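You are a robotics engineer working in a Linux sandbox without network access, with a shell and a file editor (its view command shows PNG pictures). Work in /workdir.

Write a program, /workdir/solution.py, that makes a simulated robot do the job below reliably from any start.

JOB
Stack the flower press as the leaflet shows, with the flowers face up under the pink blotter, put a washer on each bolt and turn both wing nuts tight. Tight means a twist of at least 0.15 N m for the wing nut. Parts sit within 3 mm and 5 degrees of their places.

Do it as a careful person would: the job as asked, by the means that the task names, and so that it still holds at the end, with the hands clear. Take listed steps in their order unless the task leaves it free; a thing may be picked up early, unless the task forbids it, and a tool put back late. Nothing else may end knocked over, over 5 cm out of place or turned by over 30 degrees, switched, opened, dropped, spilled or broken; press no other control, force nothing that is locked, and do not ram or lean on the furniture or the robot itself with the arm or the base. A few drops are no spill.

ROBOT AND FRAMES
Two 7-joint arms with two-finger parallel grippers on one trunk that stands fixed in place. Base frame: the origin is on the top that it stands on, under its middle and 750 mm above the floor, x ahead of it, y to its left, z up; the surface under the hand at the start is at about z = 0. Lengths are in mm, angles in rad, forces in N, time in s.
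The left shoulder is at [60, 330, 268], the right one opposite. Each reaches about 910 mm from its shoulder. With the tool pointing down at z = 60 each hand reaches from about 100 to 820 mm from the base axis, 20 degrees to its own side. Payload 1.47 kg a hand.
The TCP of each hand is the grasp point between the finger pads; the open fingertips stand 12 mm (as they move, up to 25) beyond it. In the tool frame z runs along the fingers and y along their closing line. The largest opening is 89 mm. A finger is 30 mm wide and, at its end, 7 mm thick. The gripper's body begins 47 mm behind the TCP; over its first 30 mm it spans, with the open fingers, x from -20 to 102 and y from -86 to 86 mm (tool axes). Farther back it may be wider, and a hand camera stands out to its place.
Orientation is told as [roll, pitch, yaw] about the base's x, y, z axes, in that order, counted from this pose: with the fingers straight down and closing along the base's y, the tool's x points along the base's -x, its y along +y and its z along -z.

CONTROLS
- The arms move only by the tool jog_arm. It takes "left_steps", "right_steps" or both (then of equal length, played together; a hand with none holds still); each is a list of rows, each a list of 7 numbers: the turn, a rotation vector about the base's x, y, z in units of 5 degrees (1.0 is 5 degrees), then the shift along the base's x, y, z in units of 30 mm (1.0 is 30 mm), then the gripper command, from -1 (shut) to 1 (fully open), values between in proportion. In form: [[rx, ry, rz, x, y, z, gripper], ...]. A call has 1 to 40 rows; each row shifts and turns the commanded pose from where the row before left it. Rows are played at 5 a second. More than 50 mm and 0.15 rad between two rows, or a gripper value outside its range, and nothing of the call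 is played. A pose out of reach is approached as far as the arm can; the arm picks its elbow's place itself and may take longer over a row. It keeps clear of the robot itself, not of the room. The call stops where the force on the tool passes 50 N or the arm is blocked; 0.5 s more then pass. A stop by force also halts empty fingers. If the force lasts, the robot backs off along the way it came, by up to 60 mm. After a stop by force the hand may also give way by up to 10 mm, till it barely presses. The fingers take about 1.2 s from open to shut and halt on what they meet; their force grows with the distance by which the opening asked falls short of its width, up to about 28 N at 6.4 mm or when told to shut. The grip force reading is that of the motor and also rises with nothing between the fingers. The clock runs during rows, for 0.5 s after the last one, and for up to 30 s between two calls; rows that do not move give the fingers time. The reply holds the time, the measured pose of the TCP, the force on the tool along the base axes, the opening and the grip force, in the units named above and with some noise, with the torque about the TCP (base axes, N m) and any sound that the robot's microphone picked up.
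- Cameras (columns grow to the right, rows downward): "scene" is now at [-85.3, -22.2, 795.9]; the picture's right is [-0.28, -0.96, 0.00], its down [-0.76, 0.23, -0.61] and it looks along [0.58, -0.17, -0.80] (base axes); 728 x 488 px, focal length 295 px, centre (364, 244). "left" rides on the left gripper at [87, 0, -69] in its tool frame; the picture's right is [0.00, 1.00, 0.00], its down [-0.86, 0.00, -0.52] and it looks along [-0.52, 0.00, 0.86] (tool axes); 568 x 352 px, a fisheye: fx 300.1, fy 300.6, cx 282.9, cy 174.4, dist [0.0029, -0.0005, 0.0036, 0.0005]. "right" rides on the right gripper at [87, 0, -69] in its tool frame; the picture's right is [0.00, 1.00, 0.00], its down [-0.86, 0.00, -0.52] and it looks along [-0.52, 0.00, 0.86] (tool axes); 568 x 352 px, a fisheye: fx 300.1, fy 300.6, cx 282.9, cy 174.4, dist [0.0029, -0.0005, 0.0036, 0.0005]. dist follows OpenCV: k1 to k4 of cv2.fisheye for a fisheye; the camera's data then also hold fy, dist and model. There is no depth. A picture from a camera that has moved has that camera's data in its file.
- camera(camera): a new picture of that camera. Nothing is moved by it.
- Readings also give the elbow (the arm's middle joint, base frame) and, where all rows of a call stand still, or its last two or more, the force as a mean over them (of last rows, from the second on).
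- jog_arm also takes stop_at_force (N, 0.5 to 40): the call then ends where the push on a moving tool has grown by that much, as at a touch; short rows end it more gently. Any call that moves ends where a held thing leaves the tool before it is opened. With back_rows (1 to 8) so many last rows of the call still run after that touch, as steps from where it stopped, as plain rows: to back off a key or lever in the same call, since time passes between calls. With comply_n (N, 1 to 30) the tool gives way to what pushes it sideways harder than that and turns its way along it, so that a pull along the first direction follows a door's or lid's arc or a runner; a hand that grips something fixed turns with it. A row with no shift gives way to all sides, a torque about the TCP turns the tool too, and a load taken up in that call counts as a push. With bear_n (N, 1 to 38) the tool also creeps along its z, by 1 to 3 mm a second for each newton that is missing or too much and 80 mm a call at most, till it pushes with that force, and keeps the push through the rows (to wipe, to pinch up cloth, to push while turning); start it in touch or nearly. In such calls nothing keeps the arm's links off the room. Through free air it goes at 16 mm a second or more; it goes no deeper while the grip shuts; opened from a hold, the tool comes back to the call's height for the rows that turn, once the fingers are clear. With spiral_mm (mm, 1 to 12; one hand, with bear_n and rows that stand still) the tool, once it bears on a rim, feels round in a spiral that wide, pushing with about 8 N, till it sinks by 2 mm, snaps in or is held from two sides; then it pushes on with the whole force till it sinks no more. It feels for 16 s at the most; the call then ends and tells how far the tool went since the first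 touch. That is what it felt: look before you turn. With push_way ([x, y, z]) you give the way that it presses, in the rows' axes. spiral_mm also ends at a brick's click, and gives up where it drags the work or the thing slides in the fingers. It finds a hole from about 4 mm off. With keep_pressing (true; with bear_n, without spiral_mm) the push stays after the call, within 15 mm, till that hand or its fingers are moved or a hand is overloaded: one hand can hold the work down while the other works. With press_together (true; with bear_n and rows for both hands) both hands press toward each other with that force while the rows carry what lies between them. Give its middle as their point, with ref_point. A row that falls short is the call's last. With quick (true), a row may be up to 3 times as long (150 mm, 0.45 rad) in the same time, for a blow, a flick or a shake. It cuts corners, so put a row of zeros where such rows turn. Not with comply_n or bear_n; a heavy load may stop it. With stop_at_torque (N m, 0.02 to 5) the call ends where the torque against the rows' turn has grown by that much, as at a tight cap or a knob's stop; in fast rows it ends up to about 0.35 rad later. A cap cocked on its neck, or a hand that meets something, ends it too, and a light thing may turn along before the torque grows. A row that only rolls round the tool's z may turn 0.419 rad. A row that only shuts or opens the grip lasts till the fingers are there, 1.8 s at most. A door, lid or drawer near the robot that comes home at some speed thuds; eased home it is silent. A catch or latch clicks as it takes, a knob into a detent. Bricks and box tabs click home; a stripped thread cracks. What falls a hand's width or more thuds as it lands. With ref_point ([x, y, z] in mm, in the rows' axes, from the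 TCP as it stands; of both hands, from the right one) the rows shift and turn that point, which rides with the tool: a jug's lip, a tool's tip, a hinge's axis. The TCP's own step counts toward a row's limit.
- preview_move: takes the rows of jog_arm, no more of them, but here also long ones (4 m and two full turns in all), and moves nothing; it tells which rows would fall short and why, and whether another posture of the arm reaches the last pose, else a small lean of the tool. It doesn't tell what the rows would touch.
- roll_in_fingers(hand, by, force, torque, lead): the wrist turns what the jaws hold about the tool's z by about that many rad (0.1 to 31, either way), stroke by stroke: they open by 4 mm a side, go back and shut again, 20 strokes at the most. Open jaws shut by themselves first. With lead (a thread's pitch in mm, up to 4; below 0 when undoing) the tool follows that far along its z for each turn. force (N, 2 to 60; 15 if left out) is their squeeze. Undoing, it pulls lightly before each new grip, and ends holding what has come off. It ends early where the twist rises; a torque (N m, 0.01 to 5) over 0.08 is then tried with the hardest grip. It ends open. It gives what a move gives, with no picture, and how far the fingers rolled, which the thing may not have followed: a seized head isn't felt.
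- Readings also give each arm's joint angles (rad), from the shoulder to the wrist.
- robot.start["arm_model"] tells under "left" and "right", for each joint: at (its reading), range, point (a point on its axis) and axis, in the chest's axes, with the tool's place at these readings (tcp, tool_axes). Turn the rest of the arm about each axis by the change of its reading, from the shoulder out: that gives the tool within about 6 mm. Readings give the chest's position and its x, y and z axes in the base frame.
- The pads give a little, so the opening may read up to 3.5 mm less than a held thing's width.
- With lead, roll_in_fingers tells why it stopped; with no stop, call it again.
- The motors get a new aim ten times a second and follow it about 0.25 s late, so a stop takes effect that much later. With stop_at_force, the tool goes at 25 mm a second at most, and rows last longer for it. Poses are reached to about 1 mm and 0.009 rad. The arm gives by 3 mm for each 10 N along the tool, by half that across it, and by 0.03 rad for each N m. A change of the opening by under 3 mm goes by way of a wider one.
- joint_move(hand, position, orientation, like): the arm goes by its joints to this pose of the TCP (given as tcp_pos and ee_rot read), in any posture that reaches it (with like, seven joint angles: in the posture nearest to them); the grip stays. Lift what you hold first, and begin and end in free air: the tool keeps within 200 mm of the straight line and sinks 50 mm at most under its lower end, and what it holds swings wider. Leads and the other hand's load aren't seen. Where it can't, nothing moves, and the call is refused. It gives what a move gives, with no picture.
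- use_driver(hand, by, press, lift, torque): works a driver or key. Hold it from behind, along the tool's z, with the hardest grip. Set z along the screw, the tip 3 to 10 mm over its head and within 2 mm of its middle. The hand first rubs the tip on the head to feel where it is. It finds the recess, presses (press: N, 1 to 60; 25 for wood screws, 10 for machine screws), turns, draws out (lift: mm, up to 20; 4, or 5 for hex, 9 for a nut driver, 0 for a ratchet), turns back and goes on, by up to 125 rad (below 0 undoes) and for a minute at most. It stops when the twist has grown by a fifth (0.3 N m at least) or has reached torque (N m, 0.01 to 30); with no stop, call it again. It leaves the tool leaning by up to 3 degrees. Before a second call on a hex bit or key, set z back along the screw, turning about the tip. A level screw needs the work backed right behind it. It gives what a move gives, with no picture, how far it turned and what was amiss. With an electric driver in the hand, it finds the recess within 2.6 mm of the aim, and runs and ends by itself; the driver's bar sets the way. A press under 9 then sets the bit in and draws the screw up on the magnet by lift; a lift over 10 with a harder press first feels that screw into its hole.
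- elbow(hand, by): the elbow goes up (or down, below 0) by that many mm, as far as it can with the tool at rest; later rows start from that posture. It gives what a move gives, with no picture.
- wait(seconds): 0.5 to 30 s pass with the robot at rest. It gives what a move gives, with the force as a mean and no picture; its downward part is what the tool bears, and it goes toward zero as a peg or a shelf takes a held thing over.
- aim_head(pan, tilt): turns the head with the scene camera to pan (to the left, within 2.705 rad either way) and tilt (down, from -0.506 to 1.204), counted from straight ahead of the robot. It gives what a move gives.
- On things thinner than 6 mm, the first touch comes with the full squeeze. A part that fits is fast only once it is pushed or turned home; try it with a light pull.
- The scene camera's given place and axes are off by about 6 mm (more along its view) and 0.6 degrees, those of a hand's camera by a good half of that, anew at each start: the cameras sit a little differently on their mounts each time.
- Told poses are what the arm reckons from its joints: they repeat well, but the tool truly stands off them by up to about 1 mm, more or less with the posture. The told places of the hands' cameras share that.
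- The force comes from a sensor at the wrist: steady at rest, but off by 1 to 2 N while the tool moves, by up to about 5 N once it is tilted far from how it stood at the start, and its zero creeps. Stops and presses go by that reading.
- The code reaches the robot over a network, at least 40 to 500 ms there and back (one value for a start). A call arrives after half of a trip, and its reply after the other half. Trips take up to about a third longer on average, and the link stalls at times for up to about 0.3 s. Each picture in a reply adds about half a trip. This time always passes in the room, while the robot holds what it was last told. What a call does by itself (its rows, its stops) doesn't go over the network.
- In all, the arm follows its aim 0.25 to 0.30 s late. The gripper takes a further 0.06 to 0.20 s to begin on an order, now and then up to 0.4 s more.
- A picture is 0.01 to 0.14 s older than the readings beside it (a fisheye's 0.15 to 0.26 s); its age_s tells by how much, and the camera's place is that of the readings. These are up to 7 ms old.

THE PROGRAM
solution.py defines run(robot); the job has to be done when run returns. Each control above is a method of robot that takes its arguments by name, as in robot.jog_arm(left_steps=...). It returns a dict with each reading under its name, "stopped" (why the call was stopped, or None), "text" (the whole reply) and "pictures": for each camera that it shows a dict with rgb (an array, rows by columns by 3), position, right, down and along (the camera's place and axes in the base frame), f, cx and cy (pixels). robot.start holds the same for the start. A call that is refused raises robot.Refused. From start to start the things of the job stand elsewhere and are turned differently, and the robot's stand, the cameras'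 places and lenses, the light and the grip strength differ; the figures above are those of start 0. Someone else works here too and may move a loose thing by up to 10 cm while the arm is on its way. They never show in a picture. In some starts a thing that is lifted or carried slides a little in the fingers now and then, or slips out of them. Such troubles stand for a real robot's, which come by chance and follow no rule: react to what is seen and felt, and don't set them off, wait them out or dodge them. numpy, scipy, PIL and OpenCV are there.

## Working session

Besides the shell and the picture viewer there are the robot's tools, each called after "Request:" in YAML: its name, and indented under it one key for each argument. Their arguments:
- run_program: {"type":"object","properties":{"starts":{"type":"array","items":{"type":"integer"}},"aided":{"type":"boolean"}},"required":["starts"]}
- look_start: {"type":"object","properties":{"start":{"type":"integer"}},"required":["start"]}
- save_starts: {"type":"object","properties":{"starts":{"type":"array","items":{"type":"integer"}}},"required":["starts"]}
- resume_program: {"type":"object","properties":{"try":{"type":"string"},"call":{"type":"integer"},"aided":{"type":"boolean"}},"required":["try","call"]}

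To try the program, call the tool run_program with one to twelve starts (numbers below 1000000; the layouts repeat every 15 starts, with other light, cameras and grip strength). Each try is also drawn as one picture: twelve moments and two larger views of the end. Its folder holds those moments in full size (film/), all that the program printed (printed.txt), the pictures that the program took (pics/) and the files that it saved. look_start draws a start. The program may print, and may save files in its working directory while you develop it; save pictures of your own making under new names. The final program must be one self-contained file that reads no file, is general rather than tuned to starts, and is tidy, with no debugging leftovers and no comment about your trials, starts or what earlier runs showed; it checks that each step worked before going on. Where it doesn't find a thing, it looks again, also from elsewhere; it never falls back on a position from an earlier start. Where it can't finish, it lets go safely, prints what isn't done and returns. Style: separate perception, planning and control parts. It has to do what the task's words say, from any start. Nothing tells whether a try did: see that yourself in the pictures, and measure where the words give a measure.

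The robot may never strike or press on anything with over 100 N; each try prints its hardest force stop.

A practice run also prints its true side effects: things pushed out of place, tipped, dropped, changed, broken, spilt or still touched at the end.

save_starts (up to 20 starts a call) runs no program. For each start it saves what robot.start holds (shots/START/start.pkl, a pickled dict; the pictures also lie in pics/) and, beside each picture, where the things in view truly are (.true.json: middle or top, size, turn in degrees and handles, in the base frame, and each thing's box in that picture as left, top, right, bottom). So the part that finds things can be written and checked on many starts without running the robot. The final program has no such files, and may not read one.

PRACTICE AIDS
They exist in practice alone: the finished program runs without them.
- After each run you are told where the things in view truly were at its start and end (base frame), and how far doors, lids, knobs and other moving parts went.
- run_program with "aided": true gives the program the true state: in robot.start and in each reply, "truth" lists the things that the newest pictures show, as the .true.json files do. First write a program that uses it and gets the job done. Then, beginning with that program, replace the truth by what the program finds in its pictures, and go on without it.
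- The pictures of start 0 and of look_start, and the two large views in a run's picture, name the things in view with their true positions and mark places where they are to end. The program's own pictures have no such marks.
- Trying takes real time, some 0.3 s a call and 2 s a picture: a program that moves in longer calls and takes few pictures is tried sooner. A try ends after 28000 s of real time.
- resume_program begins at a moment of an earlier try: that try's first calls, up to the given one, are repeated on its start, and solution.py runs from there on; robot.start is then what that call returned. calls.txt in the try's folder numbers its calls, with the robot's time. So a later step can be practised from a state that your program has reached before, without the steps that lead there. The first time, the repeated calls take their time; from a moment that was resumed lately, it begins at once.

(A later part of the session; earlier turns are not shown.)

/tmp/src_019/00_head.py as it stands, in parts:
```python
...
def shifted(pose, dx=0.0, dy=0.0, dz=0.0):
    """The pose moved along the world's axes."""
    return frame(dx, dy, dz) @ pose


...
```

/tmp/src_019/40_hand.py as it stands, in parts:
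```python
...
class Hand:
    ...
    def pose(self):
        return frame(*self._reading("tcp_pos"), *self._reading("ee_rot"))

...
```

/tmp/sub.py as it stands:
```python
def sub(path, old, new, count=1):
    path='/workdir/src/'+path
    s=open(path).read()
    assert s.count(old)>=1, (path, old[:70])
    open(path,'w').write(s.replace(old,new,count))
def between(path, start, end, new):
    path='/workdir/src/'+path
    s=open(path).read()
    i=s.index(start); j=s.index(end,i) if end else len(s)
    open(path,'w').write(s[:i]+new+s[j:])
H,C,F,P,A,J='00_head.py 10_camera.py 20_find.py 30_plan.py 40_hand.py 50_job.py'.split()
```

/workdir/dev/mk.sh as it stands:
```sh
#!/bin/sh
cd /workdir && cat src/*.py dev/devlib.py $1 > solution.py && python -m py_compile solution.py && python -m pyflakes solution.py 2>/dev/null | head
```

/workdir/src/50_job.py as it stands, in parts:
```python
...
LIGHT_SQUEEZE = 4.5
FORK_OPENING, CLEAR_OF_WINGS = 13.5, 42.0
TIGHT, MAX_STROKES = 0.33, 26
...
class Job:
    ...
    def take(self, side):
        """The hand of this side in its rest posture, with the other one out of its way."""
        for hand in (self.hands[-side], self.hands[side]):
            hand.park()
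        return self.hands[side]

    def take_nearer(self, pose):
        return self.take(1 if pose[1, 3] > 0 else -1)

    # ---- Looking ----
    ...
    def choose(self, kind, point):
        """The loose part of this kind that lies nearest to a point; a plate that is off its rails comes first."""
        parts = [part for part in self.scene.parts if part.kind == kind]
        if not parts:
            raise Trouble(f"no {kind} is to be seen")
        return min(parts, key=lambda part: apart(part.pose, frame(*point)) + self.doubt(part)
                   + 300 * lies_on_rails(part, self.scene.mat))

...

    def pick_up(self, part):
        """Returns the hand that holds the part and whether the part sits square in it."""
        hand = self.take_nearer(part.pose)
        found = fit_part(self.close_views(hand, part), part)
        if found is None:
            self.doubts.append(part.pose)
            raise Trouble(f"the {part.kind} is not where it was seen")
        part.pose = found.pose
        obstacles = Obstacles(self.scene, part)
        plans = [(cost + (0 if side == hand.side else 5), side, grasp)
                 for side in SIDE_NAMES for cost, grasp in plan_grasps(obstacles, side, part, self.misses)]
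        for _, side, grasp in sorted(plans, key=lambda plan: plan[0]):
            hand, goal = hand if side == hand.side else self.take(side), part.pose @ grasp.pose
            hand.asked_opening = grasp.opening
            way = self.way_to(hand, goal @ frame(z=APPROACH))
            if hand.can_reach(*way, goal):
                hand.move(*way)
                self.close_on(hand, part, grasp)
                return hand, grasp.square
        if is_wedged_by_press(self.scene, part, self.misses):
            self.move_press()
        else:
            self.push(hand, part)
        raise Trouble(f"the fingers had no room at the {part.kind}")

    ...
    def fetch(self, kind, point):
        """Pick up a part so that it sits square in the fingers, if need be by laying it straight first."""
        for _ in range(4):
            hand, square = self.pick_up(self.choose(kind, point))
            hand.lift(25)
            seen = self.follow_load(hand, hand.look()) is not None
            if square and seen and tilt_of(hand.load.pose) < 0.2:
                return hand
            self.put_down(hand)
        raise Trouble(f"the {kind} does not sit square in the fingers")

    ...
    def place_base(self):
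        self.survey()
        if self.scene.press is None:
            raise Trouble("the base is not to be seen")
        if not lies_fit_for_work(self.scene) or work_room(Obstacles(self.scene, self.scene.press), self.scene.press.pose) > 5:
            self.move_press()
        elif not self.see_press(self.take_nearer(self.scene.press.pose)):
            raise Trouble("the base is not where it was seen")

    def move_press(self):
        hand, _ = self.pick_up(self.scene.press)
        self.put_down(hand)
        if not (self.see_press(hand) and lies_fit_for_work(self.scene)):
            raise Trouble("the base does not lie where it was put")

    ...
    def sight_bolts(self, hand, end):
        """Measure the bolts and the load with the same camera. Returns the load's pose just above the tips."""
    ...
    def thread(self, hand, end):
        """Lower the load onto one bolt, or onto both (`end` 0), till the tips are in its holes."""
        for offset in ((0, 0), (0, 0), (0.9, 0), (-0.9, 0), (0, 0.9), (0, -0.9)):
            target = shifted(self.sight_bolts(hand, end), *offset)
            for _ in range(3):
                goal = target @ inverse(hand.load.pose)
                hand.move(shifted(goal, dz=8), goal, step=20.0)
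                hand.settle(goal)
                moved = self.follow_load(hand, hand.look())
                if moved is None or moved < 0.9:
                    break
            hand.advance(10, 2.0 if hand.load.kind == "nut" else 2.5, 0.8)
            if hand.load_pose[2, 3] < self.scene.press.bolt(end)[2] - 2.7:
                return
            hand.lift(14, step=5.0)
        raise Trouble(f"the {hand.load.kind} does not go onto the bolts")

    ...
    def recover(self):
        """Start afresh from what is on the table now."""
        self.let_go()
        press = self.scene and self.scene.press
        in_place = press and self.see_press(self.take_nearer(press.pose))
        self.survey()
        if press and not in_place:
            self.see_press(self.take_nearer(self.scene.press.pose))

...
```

View /tmp/thr.png

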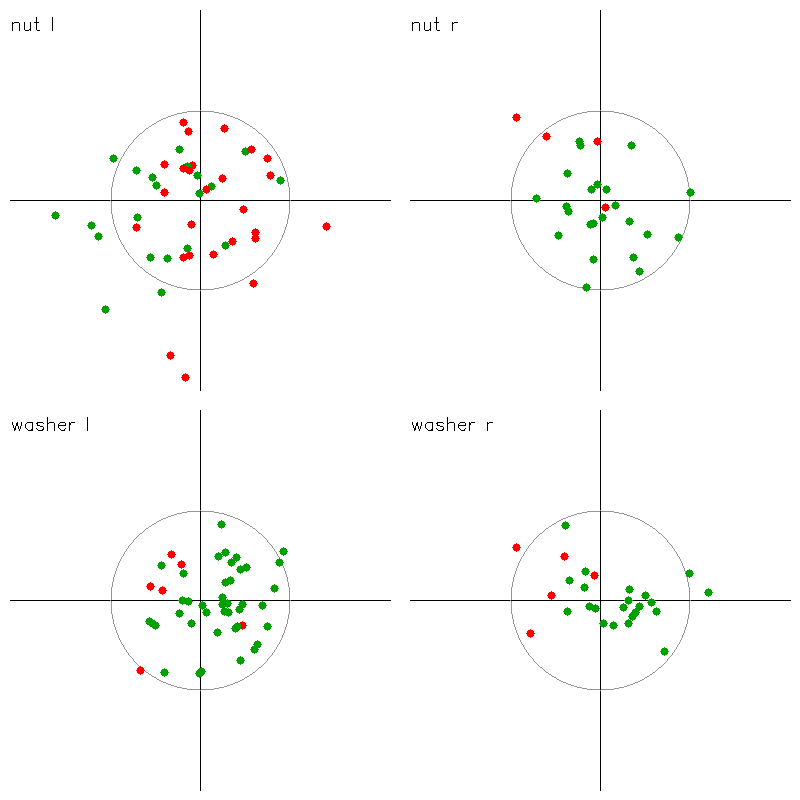

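```bash
cd /workdir && python - <<'E'
exec(open('/tmp/sub.py').read())
sub(J,'''        for offset in ((0, 0), (0, 0), (0.9, 0), (-0.9, 0), (0, 0.9), (0, -0.9)):
            target = shifted(self.sight_bolts(hand, end), *offset)
''','''        for offset in THREADING_SEARCH:
            target = shifted(self.sight_bolts(hand, end), *(hand.pose[:2, :2] @ offset))
''')
sub(J,'''FORK_OPENING, CLEAR''','''THREADING_SEARCH = ((0, 0), (-0.8, 0), (0.8, 0), (0, 0), (0, 0.9), (0, -0.9), (-1.6, 0), (1.6, 0))
FORK_OPENING, CLEAR''')
sub(J,'''    def take_nearer(self, pose):
        return self.take(1 if pose[1, 3] > 0 else -1)
''','''    def take_nearer(self, part, bound_for=None):
        """The hand that has less far to reach across, to a part and to the point that it is bound for."""
        y = part.pose[1, 3] if bound_for is None else 0.6 * part.pose[1, 3] + 0.4 * bound_for[1]
        return self.take(1 if y > 0 else -1)
''')
sub(J,'''    def pick_up(self, part):''','''    def pick_up(self, part, bound_for):''')
sub(J,'hand = self.take_nearer(part.pose)','hand = self.take_nearer(part, bound_for)')
sub(J,'self.pick_up(self.choose(kind, point))','self.pick_up(self.choose(kind, point), point)')
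sub(J,'self.pick_up(self.scene.press)','self.pick_up(self.scene.press, self.scene.mat[:3, 3])')
sub(J,'self.take_nearer(self.scene.press.pose)','self.take_nearer(self.scene.press)',9)
sub(J,'self.take_nearer(press.pose)','self.take_nearer(press)')
E
grep -n "take_nearer\|pick_up" src/*.py dev/drop.py; sh dev/mk.sh
```

```text
src/50_job.py:45:    def take_nearer(self, part, bound_for=None):
src/50_job.py:135:    def pick_up(self, part, bound_for):
src/50_job.py:137:        hand = self.take_nearer(part, bound_for)
src/50_job.py:239:            hand, square = self.pick_up(self.choose(kind, point), point)
src/50_job.py:255:        elif not self.see_press(self.take_nearer(self.scene.press)):
src/50_job.py:259:        hand, _ = self.pick_up(self.scene.press, self.scene.mat[:3, 3])
src/50_job.py:419:        press_seen = self.see_press(self.take_nearer(self.scene.press))
src/50_job.py:452:        in_place = press and self.see_press(self.take_nearer(press))
src/50_job.py:455:            self.see_press(self.take_nearer(self.scene.press))
```

Request:
run_program:
  starts: [105,106,107,108,109,110,111,112,113,114,115,116]

```text
start 105: the program ran to its end; ended at 1335 s after 664 calls; force stops 0; side effects: none; picture: runs/021_start105/film.png
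truly, at the start (base frame, mm): flower press base middle [344.0, 52.0, 35.0], turned -76.0 degrees; corrugated spacer middle [534.0, -170.0, 18.0], turned 89.0 degrees; flower blotter middle [367.0, 222.0, 18.0], turned 89.0 degrees; plain blotter middle [453.0, 221.0, 18.0], turned 89.0 degrees; corrugated spacer middle [362.0, -168.0, 18.0], turned 89.0 degrees; flower press top middle [448.0, -169.0, 21.0], turned 89.0 degrees; thick washer middle [520.0, -25.0, 17.0], turned 89.0 degrees; thick washer middle [521.0, 75.0, 17.0], turned 89.0 degrees; wing nut middle [554.0, 236.0, 17.0], turned -30.0 degrees; wing nut middle [630.0, 97.0, 9.0], turned 175.0 degrees; pressing board middle [450.0, 26.0, 9.0], turned 89.0 degrees; press leaflet middle [175.0, 60.0, 133.0], turned 90.0 degrees
truly, at the end (base frame, mm): flower press base middle [424.0, 26.0, 35.0], turned -96.0 degrees; corrugated spacer middle [424.0, 26.0, 36.0], turned 84.0 degrees; flower blotter middle [423.0, 26.0, 28.0], turned 84.0 degrees; plain blotter middle [424.0, 26.0, 32.0], turned 84.0 degrees; corrugated spacer middle [424.0, 26.0, 24.0], turned 84.0 degrees; flower press top middle [424.0, 26.0, 42.0], turned 84.0 degrees; thick washer middle [417.0, -36.0, 49.0], turned 108.0 degrees; thick washer middle [430.0, 88.0, 49.0], turned 50.0 degrees; wing nut middle [430.0, 88.0, 59.0], turned 81.0 degrees; wing nut middle [418.0, -35.0, 59.0], turned 75.0 degrees; press leaflet middle [175.0, 60.0, 133.0], turned 90.0 degrees; pressing board middle [450.0, 26.0, 9.0], turned 89.0 degrees
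The left nut sits on its washer and bears 0.45 N m.
The right nut sits on its washer and bears 0.39 N m.
The left nut sits on its washer and bears 0.40 N m.
The press is stacked and tight.

start 106: the program ran to its end; ended at 1843 s after 871 calls; force stops 0; side effects: none; picture: runs/021_start106/film.png
truly, at the start (base frame, mm): flower press base middle [384.0, 58.0, 35.0], turned -150.0 degrees; corrugated spacer middle [536.0, -135.0, 18.0], turned 90.0 degrees; flower blotter middle [364.0, 255.0, 18.0], turned 90.0 degrees; plain blotter middle [450.0, 255.0, 18.0], turned 90.0 degrees; corrugated spacer middle [364.0, -135.0, 18.0], turned 90.0 degrees; flower press top middle [450.0, -135.0, 21.0], turned 90.0 degrees; thick washer middle [520.0, 10.0, 17.0], turned 90.0 degrees; thick washer middle [520.0, 110.0, 17.0], turned 90.0 degrees; wing nut middle [610.0, 34.0, 9.0], turned 139.0 degrees; wing nut middle [297.0, 242.0, 9.0], turned -71.0 degrees; press leaflet middle [181.0, -7.0, 133.0], turned 93.0 degrees; pressing board middle [450.0, 60.0, 9.0], turned 90.0 degrees
truly, at the end (base frame, mm): flower press base middle [422.0, 59.0, 35.0], turned 87.0 degrees; corrugated spacer middle [422.0, 59.0, 36.0], turned 87.0 degrees; flower blotter middle [422.0, 60.0, 28.0], turned 87.0 degrees; plain blotter middle [422.0, 60.0, 32.0], turned 87.0 degrees; corrugated spacer middle [423.0, 58.0, 24.0], turned 87.0 degrees; flower press top middle [422.0, 59.0, 42.0], turned 87.0 degrees; thick washer middle [419.0, -2.0, 49.0], turned 135.0 degrees; thick washer middle [425.0, 121.0, 49.0], turned 148.0 degrees; wing nut middle [426.0, 121.0, 59.0], turned -56.0 degrees; wing nut middle [419.0, -3.0, 59.0], turned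 63.0 degrees; pressing board middle [450.0, 60.0, 9.0], turned 90.0 degrees
Trouble with starting the right nut: no nut is to be seen.
Trouble with starting the right nut: no nut is to be seen.
Trouble with starting the right nut: no nut is to be seen.
Trouble with starting the right nut: no nut is to be seen.
Trouble with starting the right nut: no nut is to be seen.
Trouble with starting the right nut: no nut is to be seen.
Trouble with starting the right nut: no nut is to be seen.
Trouble with starting the right nut: no nut is to be seen.
The left nut sits on its washer and bears 0.34 N m.
The right nut sits on its washer and bears 0.40 N m.
The left nut sits on its washer and bears 0.35 N m.
The press is stacked and tight.

start 107: the program ran to its end; ended at 1466 s after 787 calls; force stops 1, the hardest at 50 N; side effects: none; picture: runs/021_start107/film.png
truly, at the start (base frame, mm): flower press base middle [412.0, -13.0, 35.0], turned 20.0 degrees; corrugated spacer middle [564.0, -231.0, 18.0], turned 93.0 degrees; flower blotter middle [369.0, 148.0, 18.0], turned 93.0 degrees; plain blotter middle [455.0, 153.0, 18.0], turned 93.0 degrees; corrugated spacer middle [392.0, -241.0, 18.0], turned 93.0 degrees; flower press top middle [478.0, -236.0, 21.0], turned 93.0 degrees; thick washer middle [539.0, -87.0, 17.0], turned 93.0 degrees; thick washer middle [533.0, 13.0, 17.0], turned 93.0 degrees; wing nut middle [552.0, -48.0, 17.0], turned 35.0 degrees; wing nut middle [592.0, 111.0, 10.0], turned -151.0 degrees; press leaflet middle [188.0, -28.0, 133.0], turned 89.0 degrees; pressing board middle [466.0, -42.0, 9.0], turned 93.0 degrees
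truly, at the end (base frame, mm): flower press base middle [436.0, -44.0, 35.0], turned 92.0 degrees; corrugated spacer middle [436.0, -44.0, 36.0], turned 92.0 degrees; flower blotter middle [436.0, -44.0, 28.0], turned 91.0 degrees; plain blotter middle [436.0, -43.0, 32.0], turned 92.0 degrees; corrugated spacer middle [436.0, -45.0, 24.0], turned 92.0 degrees; flower press top middle [436.0, -44.0, 42.0], turned 92.0 degrees; thick washer middle [438.0, -105.0, 49.0], turned 53.0 degrees; thick washer middle [435.0, 18.0, 49.0], turned 164.0 degrees; wing nut middle [434.0, 18.0, 59.0], turned 24.0 degrees; wing nut middle [438.0, -106.0, 59.0], turned 180.0 degrees; pressing board middle [467.0, -42.0, 9.0], turned 93.0 degrees; press leaflet middle [188.0, -28.0, 133.0], turned 89.0 degrees
Trouble with placing the base: the base slipped out of the fingers.
The left nut sits on its washer and bears 0.38 N m.
Trouble with tightening the right nut: the left hand did not get to its place.
Trouble with tightening the right nut: the right hand did not get to its place.
Trouble with tightening the right nut: the right hand was stopped in row 1 (left hand): the force on the tool passed its limit at 50 N (the readings are from after the stop) (hand on the other arm); the commanded pose is now the measured one.
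The right nut sits on its washer and bears 0.37 N m.
The left nut sits on its washer and bears 0.38 N m.
The press is stacked and tight.

start 108: the program ran to its end; ended at 1186 s after 628 calls; force stops 0; side effects: none; picture: runs/021_start108/film.png
truly, at the start (base frame, mm): flower press base middle [374.0, -75.0, 35.0], turned -28.0 degrees; corrugated spacer middle [536.0, -235.0, 18.0], turned 90.0 degrees; flower blotter middle [364.0, 155.0, 18.0], turned 90.0 degrees; plain blotter middle [450.0, 155.0, 18.0], turned 90.0 degrees; corrugated spacer middle [364.0, -235.0, 18.0], turned 90.0 degrees; flower press top middle [450.0, -235.0, 21.0], turned 90.0 degrees; thick washer middle [520.0, -90.0, 17.0], turned 90.0 degrees; thick washer middle [520.0, 10.0, 17.0], turned 90.0 degrees; wing nut middle [357.0, 32.0, 17.0], turned -84.0 degrees; wing nut middle [605.0, 15.0, 9.0], turned 111.0 degrees; pressing board middle [450.0, -40.0, 9.0], turned 90.0 degrees; press leaflet middle [179.0, 41.0, 133.0], turned 90.0 degrees
truly, at the end (base frame, mm): flower press base middle [429.0, -42.0, 35.0], turned 90.0 degrees; corrugated spacer middle [428.0, -41.0, 36.0], turned 90.0 degrees; flower blotter middle [428.0, -41.0, 28.0], turned 90.0 degrees; plain blotter middle [429.0, -41.0, 32.0], turned 91.0 degrees; corrugated spacer middle [429.0, -41.0, 24.0], turned 90.0 degrees; flower press top middle [429.0, -41.0, 42.0], turned 90.0 degrees; thick washer middle [429.0, -104.0, 49.0], turned 122.0 degrees; thick washer middle [429.0, 21.0, 49.0], turned 51.0 degrees; wing nut middle [429.0, 21.0, 59.0], turned 105.0 degrees; wing nut middle [429.0, -103.0, 59.0], turned -30.0 degrees; pressing board middle [450.0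, -40.0, 9.0], turned 90.0 degrees; press leaflet middle [179.0, 41.0, 133.0], turned 90.0 degrees
The left nut sits on its washer and bears 0.38 N m.
The right nut sits on its washer and bears 0.40 N m.
The left nut sits on its washer and bears 0.35 N m.
The press is stacked and tight.

start 109: the program ran to its end; ended at 1329 s after 729 calls; force stops 1, the hardest at 50 N; side effects: none; picture: runs/021_start109/film.png
truly, at the start (base frame, mm): flower press base middle [595.0, 139.0, 32.0], turned 82.0 degrees; corrugated spacer middle [536.0, -285.0, 18.0], turned 90.0 degrees; flower blotter middle [364.0, 105.0, 18.0], turned 90.0 degrees; plain blotter middle [450.0, 105.0, 18.0], turned 90.0 degrees; corrugated spacer middle [364.0, -285.0, 18.0], turned 90.0 degrees; flower press top middle [450.0, -285.0, 21.0], turned 90.0 degrees; thick washer middle [520.0, -140.0, 17.0], turned 90.0 degrees; thick washer middle [520.0, -40.0, 17.0], turned 90.0 degrees; wing nut middle [613.0, -14.0, 9.0], turned -57.0 degrees; wing nut middle [465.0, -107.0, 17.0], turned 147.0 degrees; press leaflet middle [204.0, 16.0, 133.0], turned 88.0 degrees; pressing board middle [450.0, -90.0, 9.0], turned 90.0 degrees
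truly, at the end (base frame, mm): flower press base middle [419.0, -91.0, 35.0], turned 90.0 degrees; corrugated spacer middle [419.0, -90.0, 36.0], turned 90.0 degrees; flower blotter middle [420.0, -90.0, 28.0], turned 90.0 degrees; plain blotter middle [419.0, -90.0, 32.0], turned 90.0 degrees; corrugated spacer middle [419.0, -91.0, 24.0], turned 91.0 degrees; flower press top middle [419.0, -90.0, 42.0], turned 90.0 degrees; thick washer middle [419.0, -152.0, 49.0], turned 30.0 degrees; thick washer middle [419.0, -28.0, 49.0], turned 45.0 degrees; wing nut middle [419.0, -153.0, 59.0], turned 135.0 degrees; wing nut middle [420.0, -29.0, 59.0], turned -13.0 degrees; pressing board middle [450.0, -90.0, 9.0], turned 90.0 degrees; press leaflet middle [204.0, 16.0, 133.0], turned 88.0 degrees
The left nut sits on its washer and bears 0.36 N m.
Trouble with tightening the right nut: the left hand did not get to its place.
Trouble with tightening the right nut: the right hand was stopped in row 3 (left hand): the force on the tool passed its limit at 50 N (the readings are from after the stop); the commanded pose is now the measured one.
Trouble with tightening the right nut: the left hand did not get to its place.
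The right nut sits on its washer and bears 0.34 N m.
The left nut sits on its washer and bears 0.36 N m.
The press is stacked and tight.

start 110: the program ran to its end; ended at 1593 s after 714 calls; force stops 0; side effects: none; picture: runs/021_start110/film.png
truly, at the start (base frame, mm): flower press base middle [349.0, -12.0, 35.0], turned -76.0 degrees; corrugated spacer middle [536.0, -235.0, 18.0], turned 90.0 degrees; flower blotter middle [364.0, 155.0, 18.0], turned 90.0 degrees; plain blotter middle [450.0, 155.0, 18.0], turned 90.0 degrees; corrugated spacer middle [364.0, -235.0, 18.0], turned 90.0 degrees; flower press top middle [450.0, -235.0, 21.0], turned 90.0 degrees; thick washer middle [520.0, -90.0, 17.0], turned 90.0 degrees; thick washer middle [520.0, 10.0, 17.0], turned 90.0 degrees; wing nut middle [564.0, -51.0, 17.0], turned 122.0 degrees; wing nut middle [623.0, -137.0, 9.0], turned 140.0 degrees; pressing board middle [450.0, -40.0, 9.0], turned 90.0 degrees; press leaflet middle [184.0, -4.0, 133.0], turned 88.0 degrees
truly, at the end (base frame, mm): flower press base middle [416.0, -37.0, 35.0], turned -92.0 degrees; corrugated spacer middle [417.0, -37.0, 36.0], turned 88.0 degrees; flower blotter middle [417.0, -37.0, 28.0], turned 88.0 degrees; plain blotter middle [417.0, -37.0, 32.0], turned 88.0 degrees; corrugated spacer middle [416.0, -37.0, 24.0], turned 88.0 degrees; flower press top middle [416.0, -37.0, 42.0], turned 88.0 degrees; thick washer middle [414.0, -99.0, 49.0], turned 121.0 degrees; thick washer middle [419.0, 25.0, 49.0], turned 70.0 degrees; wing nut middle [419.0, 25.0, 59.0], turned -58.0 degrees; wing nut middle [414.0, -99.0, 59.0], turned -104.0 degrees; pressing board middle [450.0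, -40.0, 9.0], turned 90.0 degrees
The left nut sits on its washer and bears 0.43 N m.
The right nut sits on its washer and bears 0.46 N m.
The left nut sits on its washer and bears 0.39 N m.
The press is stacked and tight.

start 111: the program ran to its end; ended at 1332 s after 703 calls; force stops 0; side effects: none; picture: runs/021_start111/film.png
truly, at the start (base frame, mm): flower press base middle [393.0, -18.0, 35.0], turned -3.0 degrees; corrugated spacer middle [536.0, -237.0, 18.0], turned 89.0 degrees; flower blotter middle [372.0, 156.0, 18.0], turned 89.0 degrees; plain blotter middle [458.0, 154.0, 18.0], turned 89.0 degrees; corrugated spacer middle [364.0, -234.0, 18.0], turned 89.0 degrees; flower press top middle [450.0, -235.0, 21.0], turned 89.0 degrees; thick washer middle [523.0, -92.0, 17.0], turned 89.0 degrees; thick washer middle [525.0, 8.0, 17.0], turned 89.0 degrees; wing nut middle [548.0, 171.0, 17.0], turned 73.0 degrees; wing nut middle [621.0, 71.0, 9.0], turned 86.0 degrees; pressing board middle [454.0, -41.0, 9.0], turned 89.0 degrees; press leaflet middle [181.0, 0.0, 133.0], turned 88.0 degrees
truly, at the end (base frame, mm): flower press base middle [422.0, -37.0, 35.0], turned 88.0 degrees; corrugated spacer middle [422.0, -37.0, 36.0], turned 87.0 degrees; flower blotter middle [422.0, -37.0, 28.0], turned 88.0 degrees; plain blotter middle [422.0, -37.0, 32.0], turned 88.0 degrees; corrugated spacer middle [422.0, -38.0, 24.0], turned 87.0 degrees; flower press top middle [422.0, -36.0, 42.0], turned 88.0 degrees; thick washer middle [419.0, -99.0, 49.0], turned 120.0 degrees; thick washer middle [424.0, 25.0, 49.0], turned 47.0 degrees; wing nut middle [424.0, 25.0, 59.0], turned -121.0 degrees; wing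 nut middle [419.0, -99.0, 59.0], turned -154.0 degrees; pressing board middle [454.0, -41.0, 9.0], turned 89.0 degrees
The left nut sits on its washer and bears 0.36 N m.
The right nut sits on its washer and bears 0.33 N m.
The left nut sits on its washer and bears 0.33 N m.
The press is stacked and tight.

start 112: the program ran to its end; ended at 1442 s after 704 calls; force stops 0; side effects: none; picture: runs/021_start112/film.png
truly, at the start (base frame, mm): flower press base middle [360.0, -115.0, 34.0], turned -4.0 degrees; corrugated spacer middle [536.0, -235.0, 18.0], turned 90.0 degrees; flower blotter middle [364.0, 155.0, 18.0], turned 90.0 degrees; plain blotter middle [450.0, 155.0, 18.0], turned 90.0 degrees; corrugated spacer middle [364.0, -235.0, 18.0], turned 90.0 degrees; flower press top middle [450.0, -235.0, 21.0], turned 90.0 degrees; thick washer middle [520.0, -90.0, 17.0], turned 90.0 degrees; thick washer middle [520.0, 10.0, 17.0], turned 90.0 degrees; wing nut middle [528.0, 70.0, 17.0], turned 73.0 degrees; wing nut middle [560.0, -120.0, 17.0], turned -70.0 degrees; press leaflet middle [175.0, -40.0, 133.0], turned 90.0 degrees; pressing board middle [450.0, -40.0, 9.0], turned 90.0 degrees
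truly, at the end (base frame, mm): flower press base middle [418.0, -39.0, 35.0], turned 91.0 degrees; corrugated spacer middle [418.0, -40.0, 36.0], turned 91.0 degrees; flower blotter middle [418.0, -39.0, 28.0], turned 91.0 degrees; plain blotter middle [418.0, -39.0, 32.0], turned 91.0 degrees; corrugated spacer middle [418.0, -38.0, 24.0], turned 91.0 degrees; flower press top middle [418.0, -38.0, 42.0], turned 91.0 degrees; thick washer middle [420.0, -101.0, 49.0], turned 124.0 degrees; thick washer middle [417.0, 23.0, 49.0], turned 67.0 degrees; wing nut middle [417.0, 23.0, 59.0], turned -94.0 degrees; wing nut middle [420.0, -101.0, 59.0], turned 130.0 degrees; pressing board middle [450.0, -40.0, 9.0], turned 90.0 degrees; press leaflet middle [175.0, -40.0, 133.0], turned 90.0 degrees
Trouble with starting the left nut: the nut has moved.
Trouble with starting the left nut: the left hand was stopped in row 8 (left hand): the held thing left the tool; the commanded pose is now the measured one.
Letting go: the nut slipped out of the fingers.
The left nut sits on its washer and bears 0.35 N m.
The right nut sits on its washer and bears 0.37 N m.
The left nut sits on its washer and bears 0.33 N m.
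The press is stacked and tight.

start 113: the program ran to its end; ended at 1441 s after 653 calls; force stops 0; side effects: none; picture: runs/021_start113/film.png
truly, at the start (base frame, mm): flower press base middle [425.0, 122.0, 35.0], turned -168.0 degrees; corrugated spacer middle [544.0, -126.0, 18.0], turned 90.0 degrees; flower blotter middle [373.0, 265.0, 18.0], turned 90.0 degrees; plain blotter middle [459.0, 264.0, 18.0], turned 90.0 degrees; corrugated spacer middle [372.0, -125.0, 18.0], turned 90.0 degrees; flower press top middle [458.0, -126.0, 21.0], turned 90.0 degrees; thick washer middle [528.0, 19.0, 17.0], turned 90.0 degrees; thick washer middle [528.0, 119.0, 17.0], turned 90.0 degrees; wing nut middle [265.0, 345.0, 9.0], turned -117.0 degrees; wing nut middle [516.0, 208.0, 17.0], turned 127.0 degrees; pressing board middle [458.0, 69.0, 9.0], turned 90.0 degrees; press leaflet middle [189.0, 6.0, 133.0], turned 93.0 degrees
truly, at the end (base frame, mm): flower press base middle [421.0, 71.0, 35.0], turned 89.0 degrees; corrugated spacer middle [421.0, 71.0, 36.0], turned 89.0 degrees; flower blotter middle [420.0, 71.0, 28.0], turned 89.0 degrees; plain blotter middle [421.0, 71.0, 32.0], turned 89.0 degrees; corrugated spacer middle [421.0, 71.0, 24.0], turned 89.0 degrees; flower press top middle [421.0, 71.0, 42.0], turned 89.0 degrees; thick washer middle [420.0, 9.0, 49.0], turned 48.0 degrees; thick washer middle [421.0, 133.0, 49.0], turned 56.0 degrees; wing nut middle [419.0, 9.0, 59.0], turned -1.0 degrees; wing nut middle [422.0, 133.0, 59.0], turned -92.0 degrees; pressing board middle [458.0, 69.0, 9.0], turned 90.0 degrees; press leaflet middle [189.0, 6.0, 133.0], turned 93.0 degrees
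The left nut sits on its washer and bears 0.34 N m.
The right nut sits on its washer and bears 0.33 N m.
The left nut sits on its washer and bears 0.35 N m.
The press is stacked and tight.

start 114: the program ran to its end; ended at 1420 s after 670 calls; force stops 0; side effects: none; picture: runs/021_start114/film.png
truly, at the start (base frame, mm): flower press base middle [404.0, 18.0, 35.0], turned 175.0 degrees; corrugated spacer middle [536.0, -135.0, 18.0], turned 90.0 degrees; flower blotter middle [364.0, 255.0, 18.0], turned 90.0 degrees; plain blotter middle [450.0, 255.0, 18.0], turned 90.0 degrees; corrugated spacer middle [364.0, -135.0, 18.0], turned 90.0 degrees; flower press top middle [450.0, -135.0, 21.0], turned 90.0 degrees; thick washer middle [520.0, 10.0, 17.0], turned 90.0 degrees; thick washer middle [520.0, 110.0, 17.0], turned 90.0 degrees; wing nut middle [618.0, 157.0, 9.0], turned 157.0 degrees; wing nut middle [613.0, 363.0, 9.0], turned -128.0 degrees; press leaflet middle [189.0, -34.0, 133.0], turned 89.0 degrees; pressing board middle [450.0, 60.0, 9.0], turned 90.0 degrees
truly, at the end (base frame, mm): flower press base middle [422.0, 59.0, 35.0], turned 89.0 degrees; corrugated spacer middle [422.0, 60.0, 36.0], turned 89.0 degrees; flower blotter middle [422.0, 59.0, 28.0], turned 90.0 degrees; plain blotter middle [423.0, 60.0, 32.0], turned 89.0 degrees; corrugated spacer middle [422.0, 59.0, 24.0], turned 90.0 degrees; flower press top middle [422.0, 59.0, 42.0], turned 90.0 degrees; thick washer middle [422.0, -3.0, 49.0], turned 136.0 degrees; thick washer middle [423.0, 121.0, 49.0], turned 150.0 degrees; wing nut middle [423.0, 121.0, 59.0], turned -103.0 degrees; wing nut middle [422.0, -3.0, 59.0], turned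 40.0 degrees; pressing board middle [450.0, 60.0, 9.0], turned 90.0 degrees; press leaflet middle [189.0, -34.0, 133.0], turned 89.0 degrees
The left nut sits on its washer and bears 0.38 N m.
The right nut sits on its washer and bears 0.37 N m.
The left nut sits on its washer and bears 0.39 N m.
The press is stacked and tight.

start 115: the program ran to its end; ended at 1361 s after 712 calls; force stops 0; side effects: none; picture: runs/021_start115/film.png
truly, at the start (base frame, mm): flower press base middle [427.0, 49.0, 35.0], turned 11.0 degrees; corrugated spacer middle [562.0, -107.0, 18.0], turned 92.0 degrees; flower blotter middle [374.0, 276.0, 18.0], turned 92.0 degrees; plain blotter middle [460.0, 279.0, 18.0], turned 92.0 degrees; corrugated spacer middle [390.0, -114.0, 18.0], turned 92.0 degrees; flower press top middle [476.0, -110.0, 21.0], turned 92.0 degrees; thick washer middle [540.0, 37.0, 17.0], turned 92.0 degrees; thick washer middle [536.0, 137.0, 17.0], turned 92.0 degrees; wing nut middle [380.0, 142.0, 17.0], turned -29.0 degrees; wing nut middle [306.0, 44.0, 9.0], turned 73.0 degrees; pressing board middle [468.0, 84.0, 9.0], turned 92.0 degrees; press leaflet middle [173.0, 23.0, 133.0], turned 92.0 degrees
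truly, at the end (base frame, mm): flower press base middle [452.0, 81.0, 35.0], turned -90.0 degrees; corrugated spacer middle [451.0, 80.0, 36.0], turned 90.0 degrees; flower blotter middle [451.0, 80.0, 28.0], turned 90.0 degrees; plain blotter middle [452.0, 80.0, 32.0], turned 90.0 degrees; corrugated spacer middle [452.0, 80.0, 24.0], turned 90.0 degrees; flower press top middle [452.0, 82.0, 42.0], turned 90.0 degrees; thick washer middle [452.0, 19.0, 49.0], turned 144.0 degrees; thick washer middle [451.0, 143.0, 49.0], turned 157.0 degrees; wing nut middle [451.0, 143.0, 59.0], turned -132.0 degrees; wing nut middle [452.0, 19.0, 59.0], turned -173.0 degrees; pressing board middle [468.0, 85.0, 9.0], turned 92.0 degrees; press leaflet middle [173.0, 23.0, 133.0], turned 92.0 degrees
Trouble with placing the base: the base slipped out of the fingers.
The left nut sits on its washer and bears 0.33 N m.
The right nut sits on its washer and bears 0.34 N m.
The left nut sits on its washer and bears 0.35 N m.
The press is stacked and tight.

start 116: the program ran to its end; ended at 1775 s after 892 calls; force stops 0; side effects: none; picture: runs/021_start116/film.png
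truly, at the start (base frame, mm): flower press base middle [485.0, -90.0, 35.0], turned -80.0 degrees; corrugated spacer middle [570.0, -251.0, 18.0], turned 95.0 degrees; flower blotter middle [366.0, 124.0, 18.0], turned 95.0 degrees; plain blotter middle [452.0, 131.0, 18.0], turned 95.0 degrees; corrugated spacer middle [398.0, -265.0, 18.0], turned 95.0 degrees; flower press top middle [484.0, -258.0, 21.0], turned 95.0 degrees; thick washer middle [542.0, -107.0, 17.0], turned 95.0 degrees; thick washer middle [533.0, -8.0, 17.0], turned 95.0 degrees; wing nut middle [583.0, 31.0, 17.0], turned 175.0 degrees; wing nut middle [513.0, 221.0, 17.0], turned 163.0 degrees; press leaflet middle [182.0, -42.0, 133.0], turned 95.0 degrees; pressing board middle [468.0, -63.0, 9.0], turned 95.0 degrees
truly, at the end (base frame, mm): flower press base middle [438.0, -62.0, 35.0], turned -93.0 degrees; corrugated spacer middle [437.0, -62.0, 36.0], turned 87.0 degrees; flower blotter middle [438.0, -62.0, 28.0], turned 87.0 degrees; plain blotter middle [438.0, -62.0, 32.0], turned 87.0 degrees; corrugated spacer middle [437.0, -61.0, 24.0], turned 87.0 degrees; flower press top middle [438.0, -62.0, 42.0], turned 87.0 degrees; thick washer middle [434.0, -124.0, 49.0], turned 25.0 degrees; thick washer middle [441.0, -1.0, 49.0], turned 39.0 degrees; wing nut middle [441.0, 0.0, 59.0], turned 108.0 degrees; wing nut middle [434.0, -124.0, 59.0], turned -107.0 degrees; pressing board middle [468.0, -63.0, 9.0], turned 95.0 degrees; press leaflet middle [182.0, -42.0, 133.0], turned 95.0 degrees
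Trouble with placing the base: the base slipped out of the fingers.
Trouble with layer 1, the spacer: the spacer slipped out of the fingers.
Trouble with layer 1, the spacer: the spacer slipped out of the fingers.
Trouble with layer 2, the flower blotter: the flower blotter slipped out of the fingers.
Trouble with layer 2, the flower blotter: the flower blotter slipped out of the fingers.
Letting go: the right hand was stopped in row 1 (right hand): the held thing left the tool; the commanded pose is now the measured one.
The left nut sits on its washer and bears 0.38 N m.
The right nut sits on its washer and bears 0.36 N m.
The left nut sits on its washer and bears 0.36 N m.
The press is stacked and tight.
```

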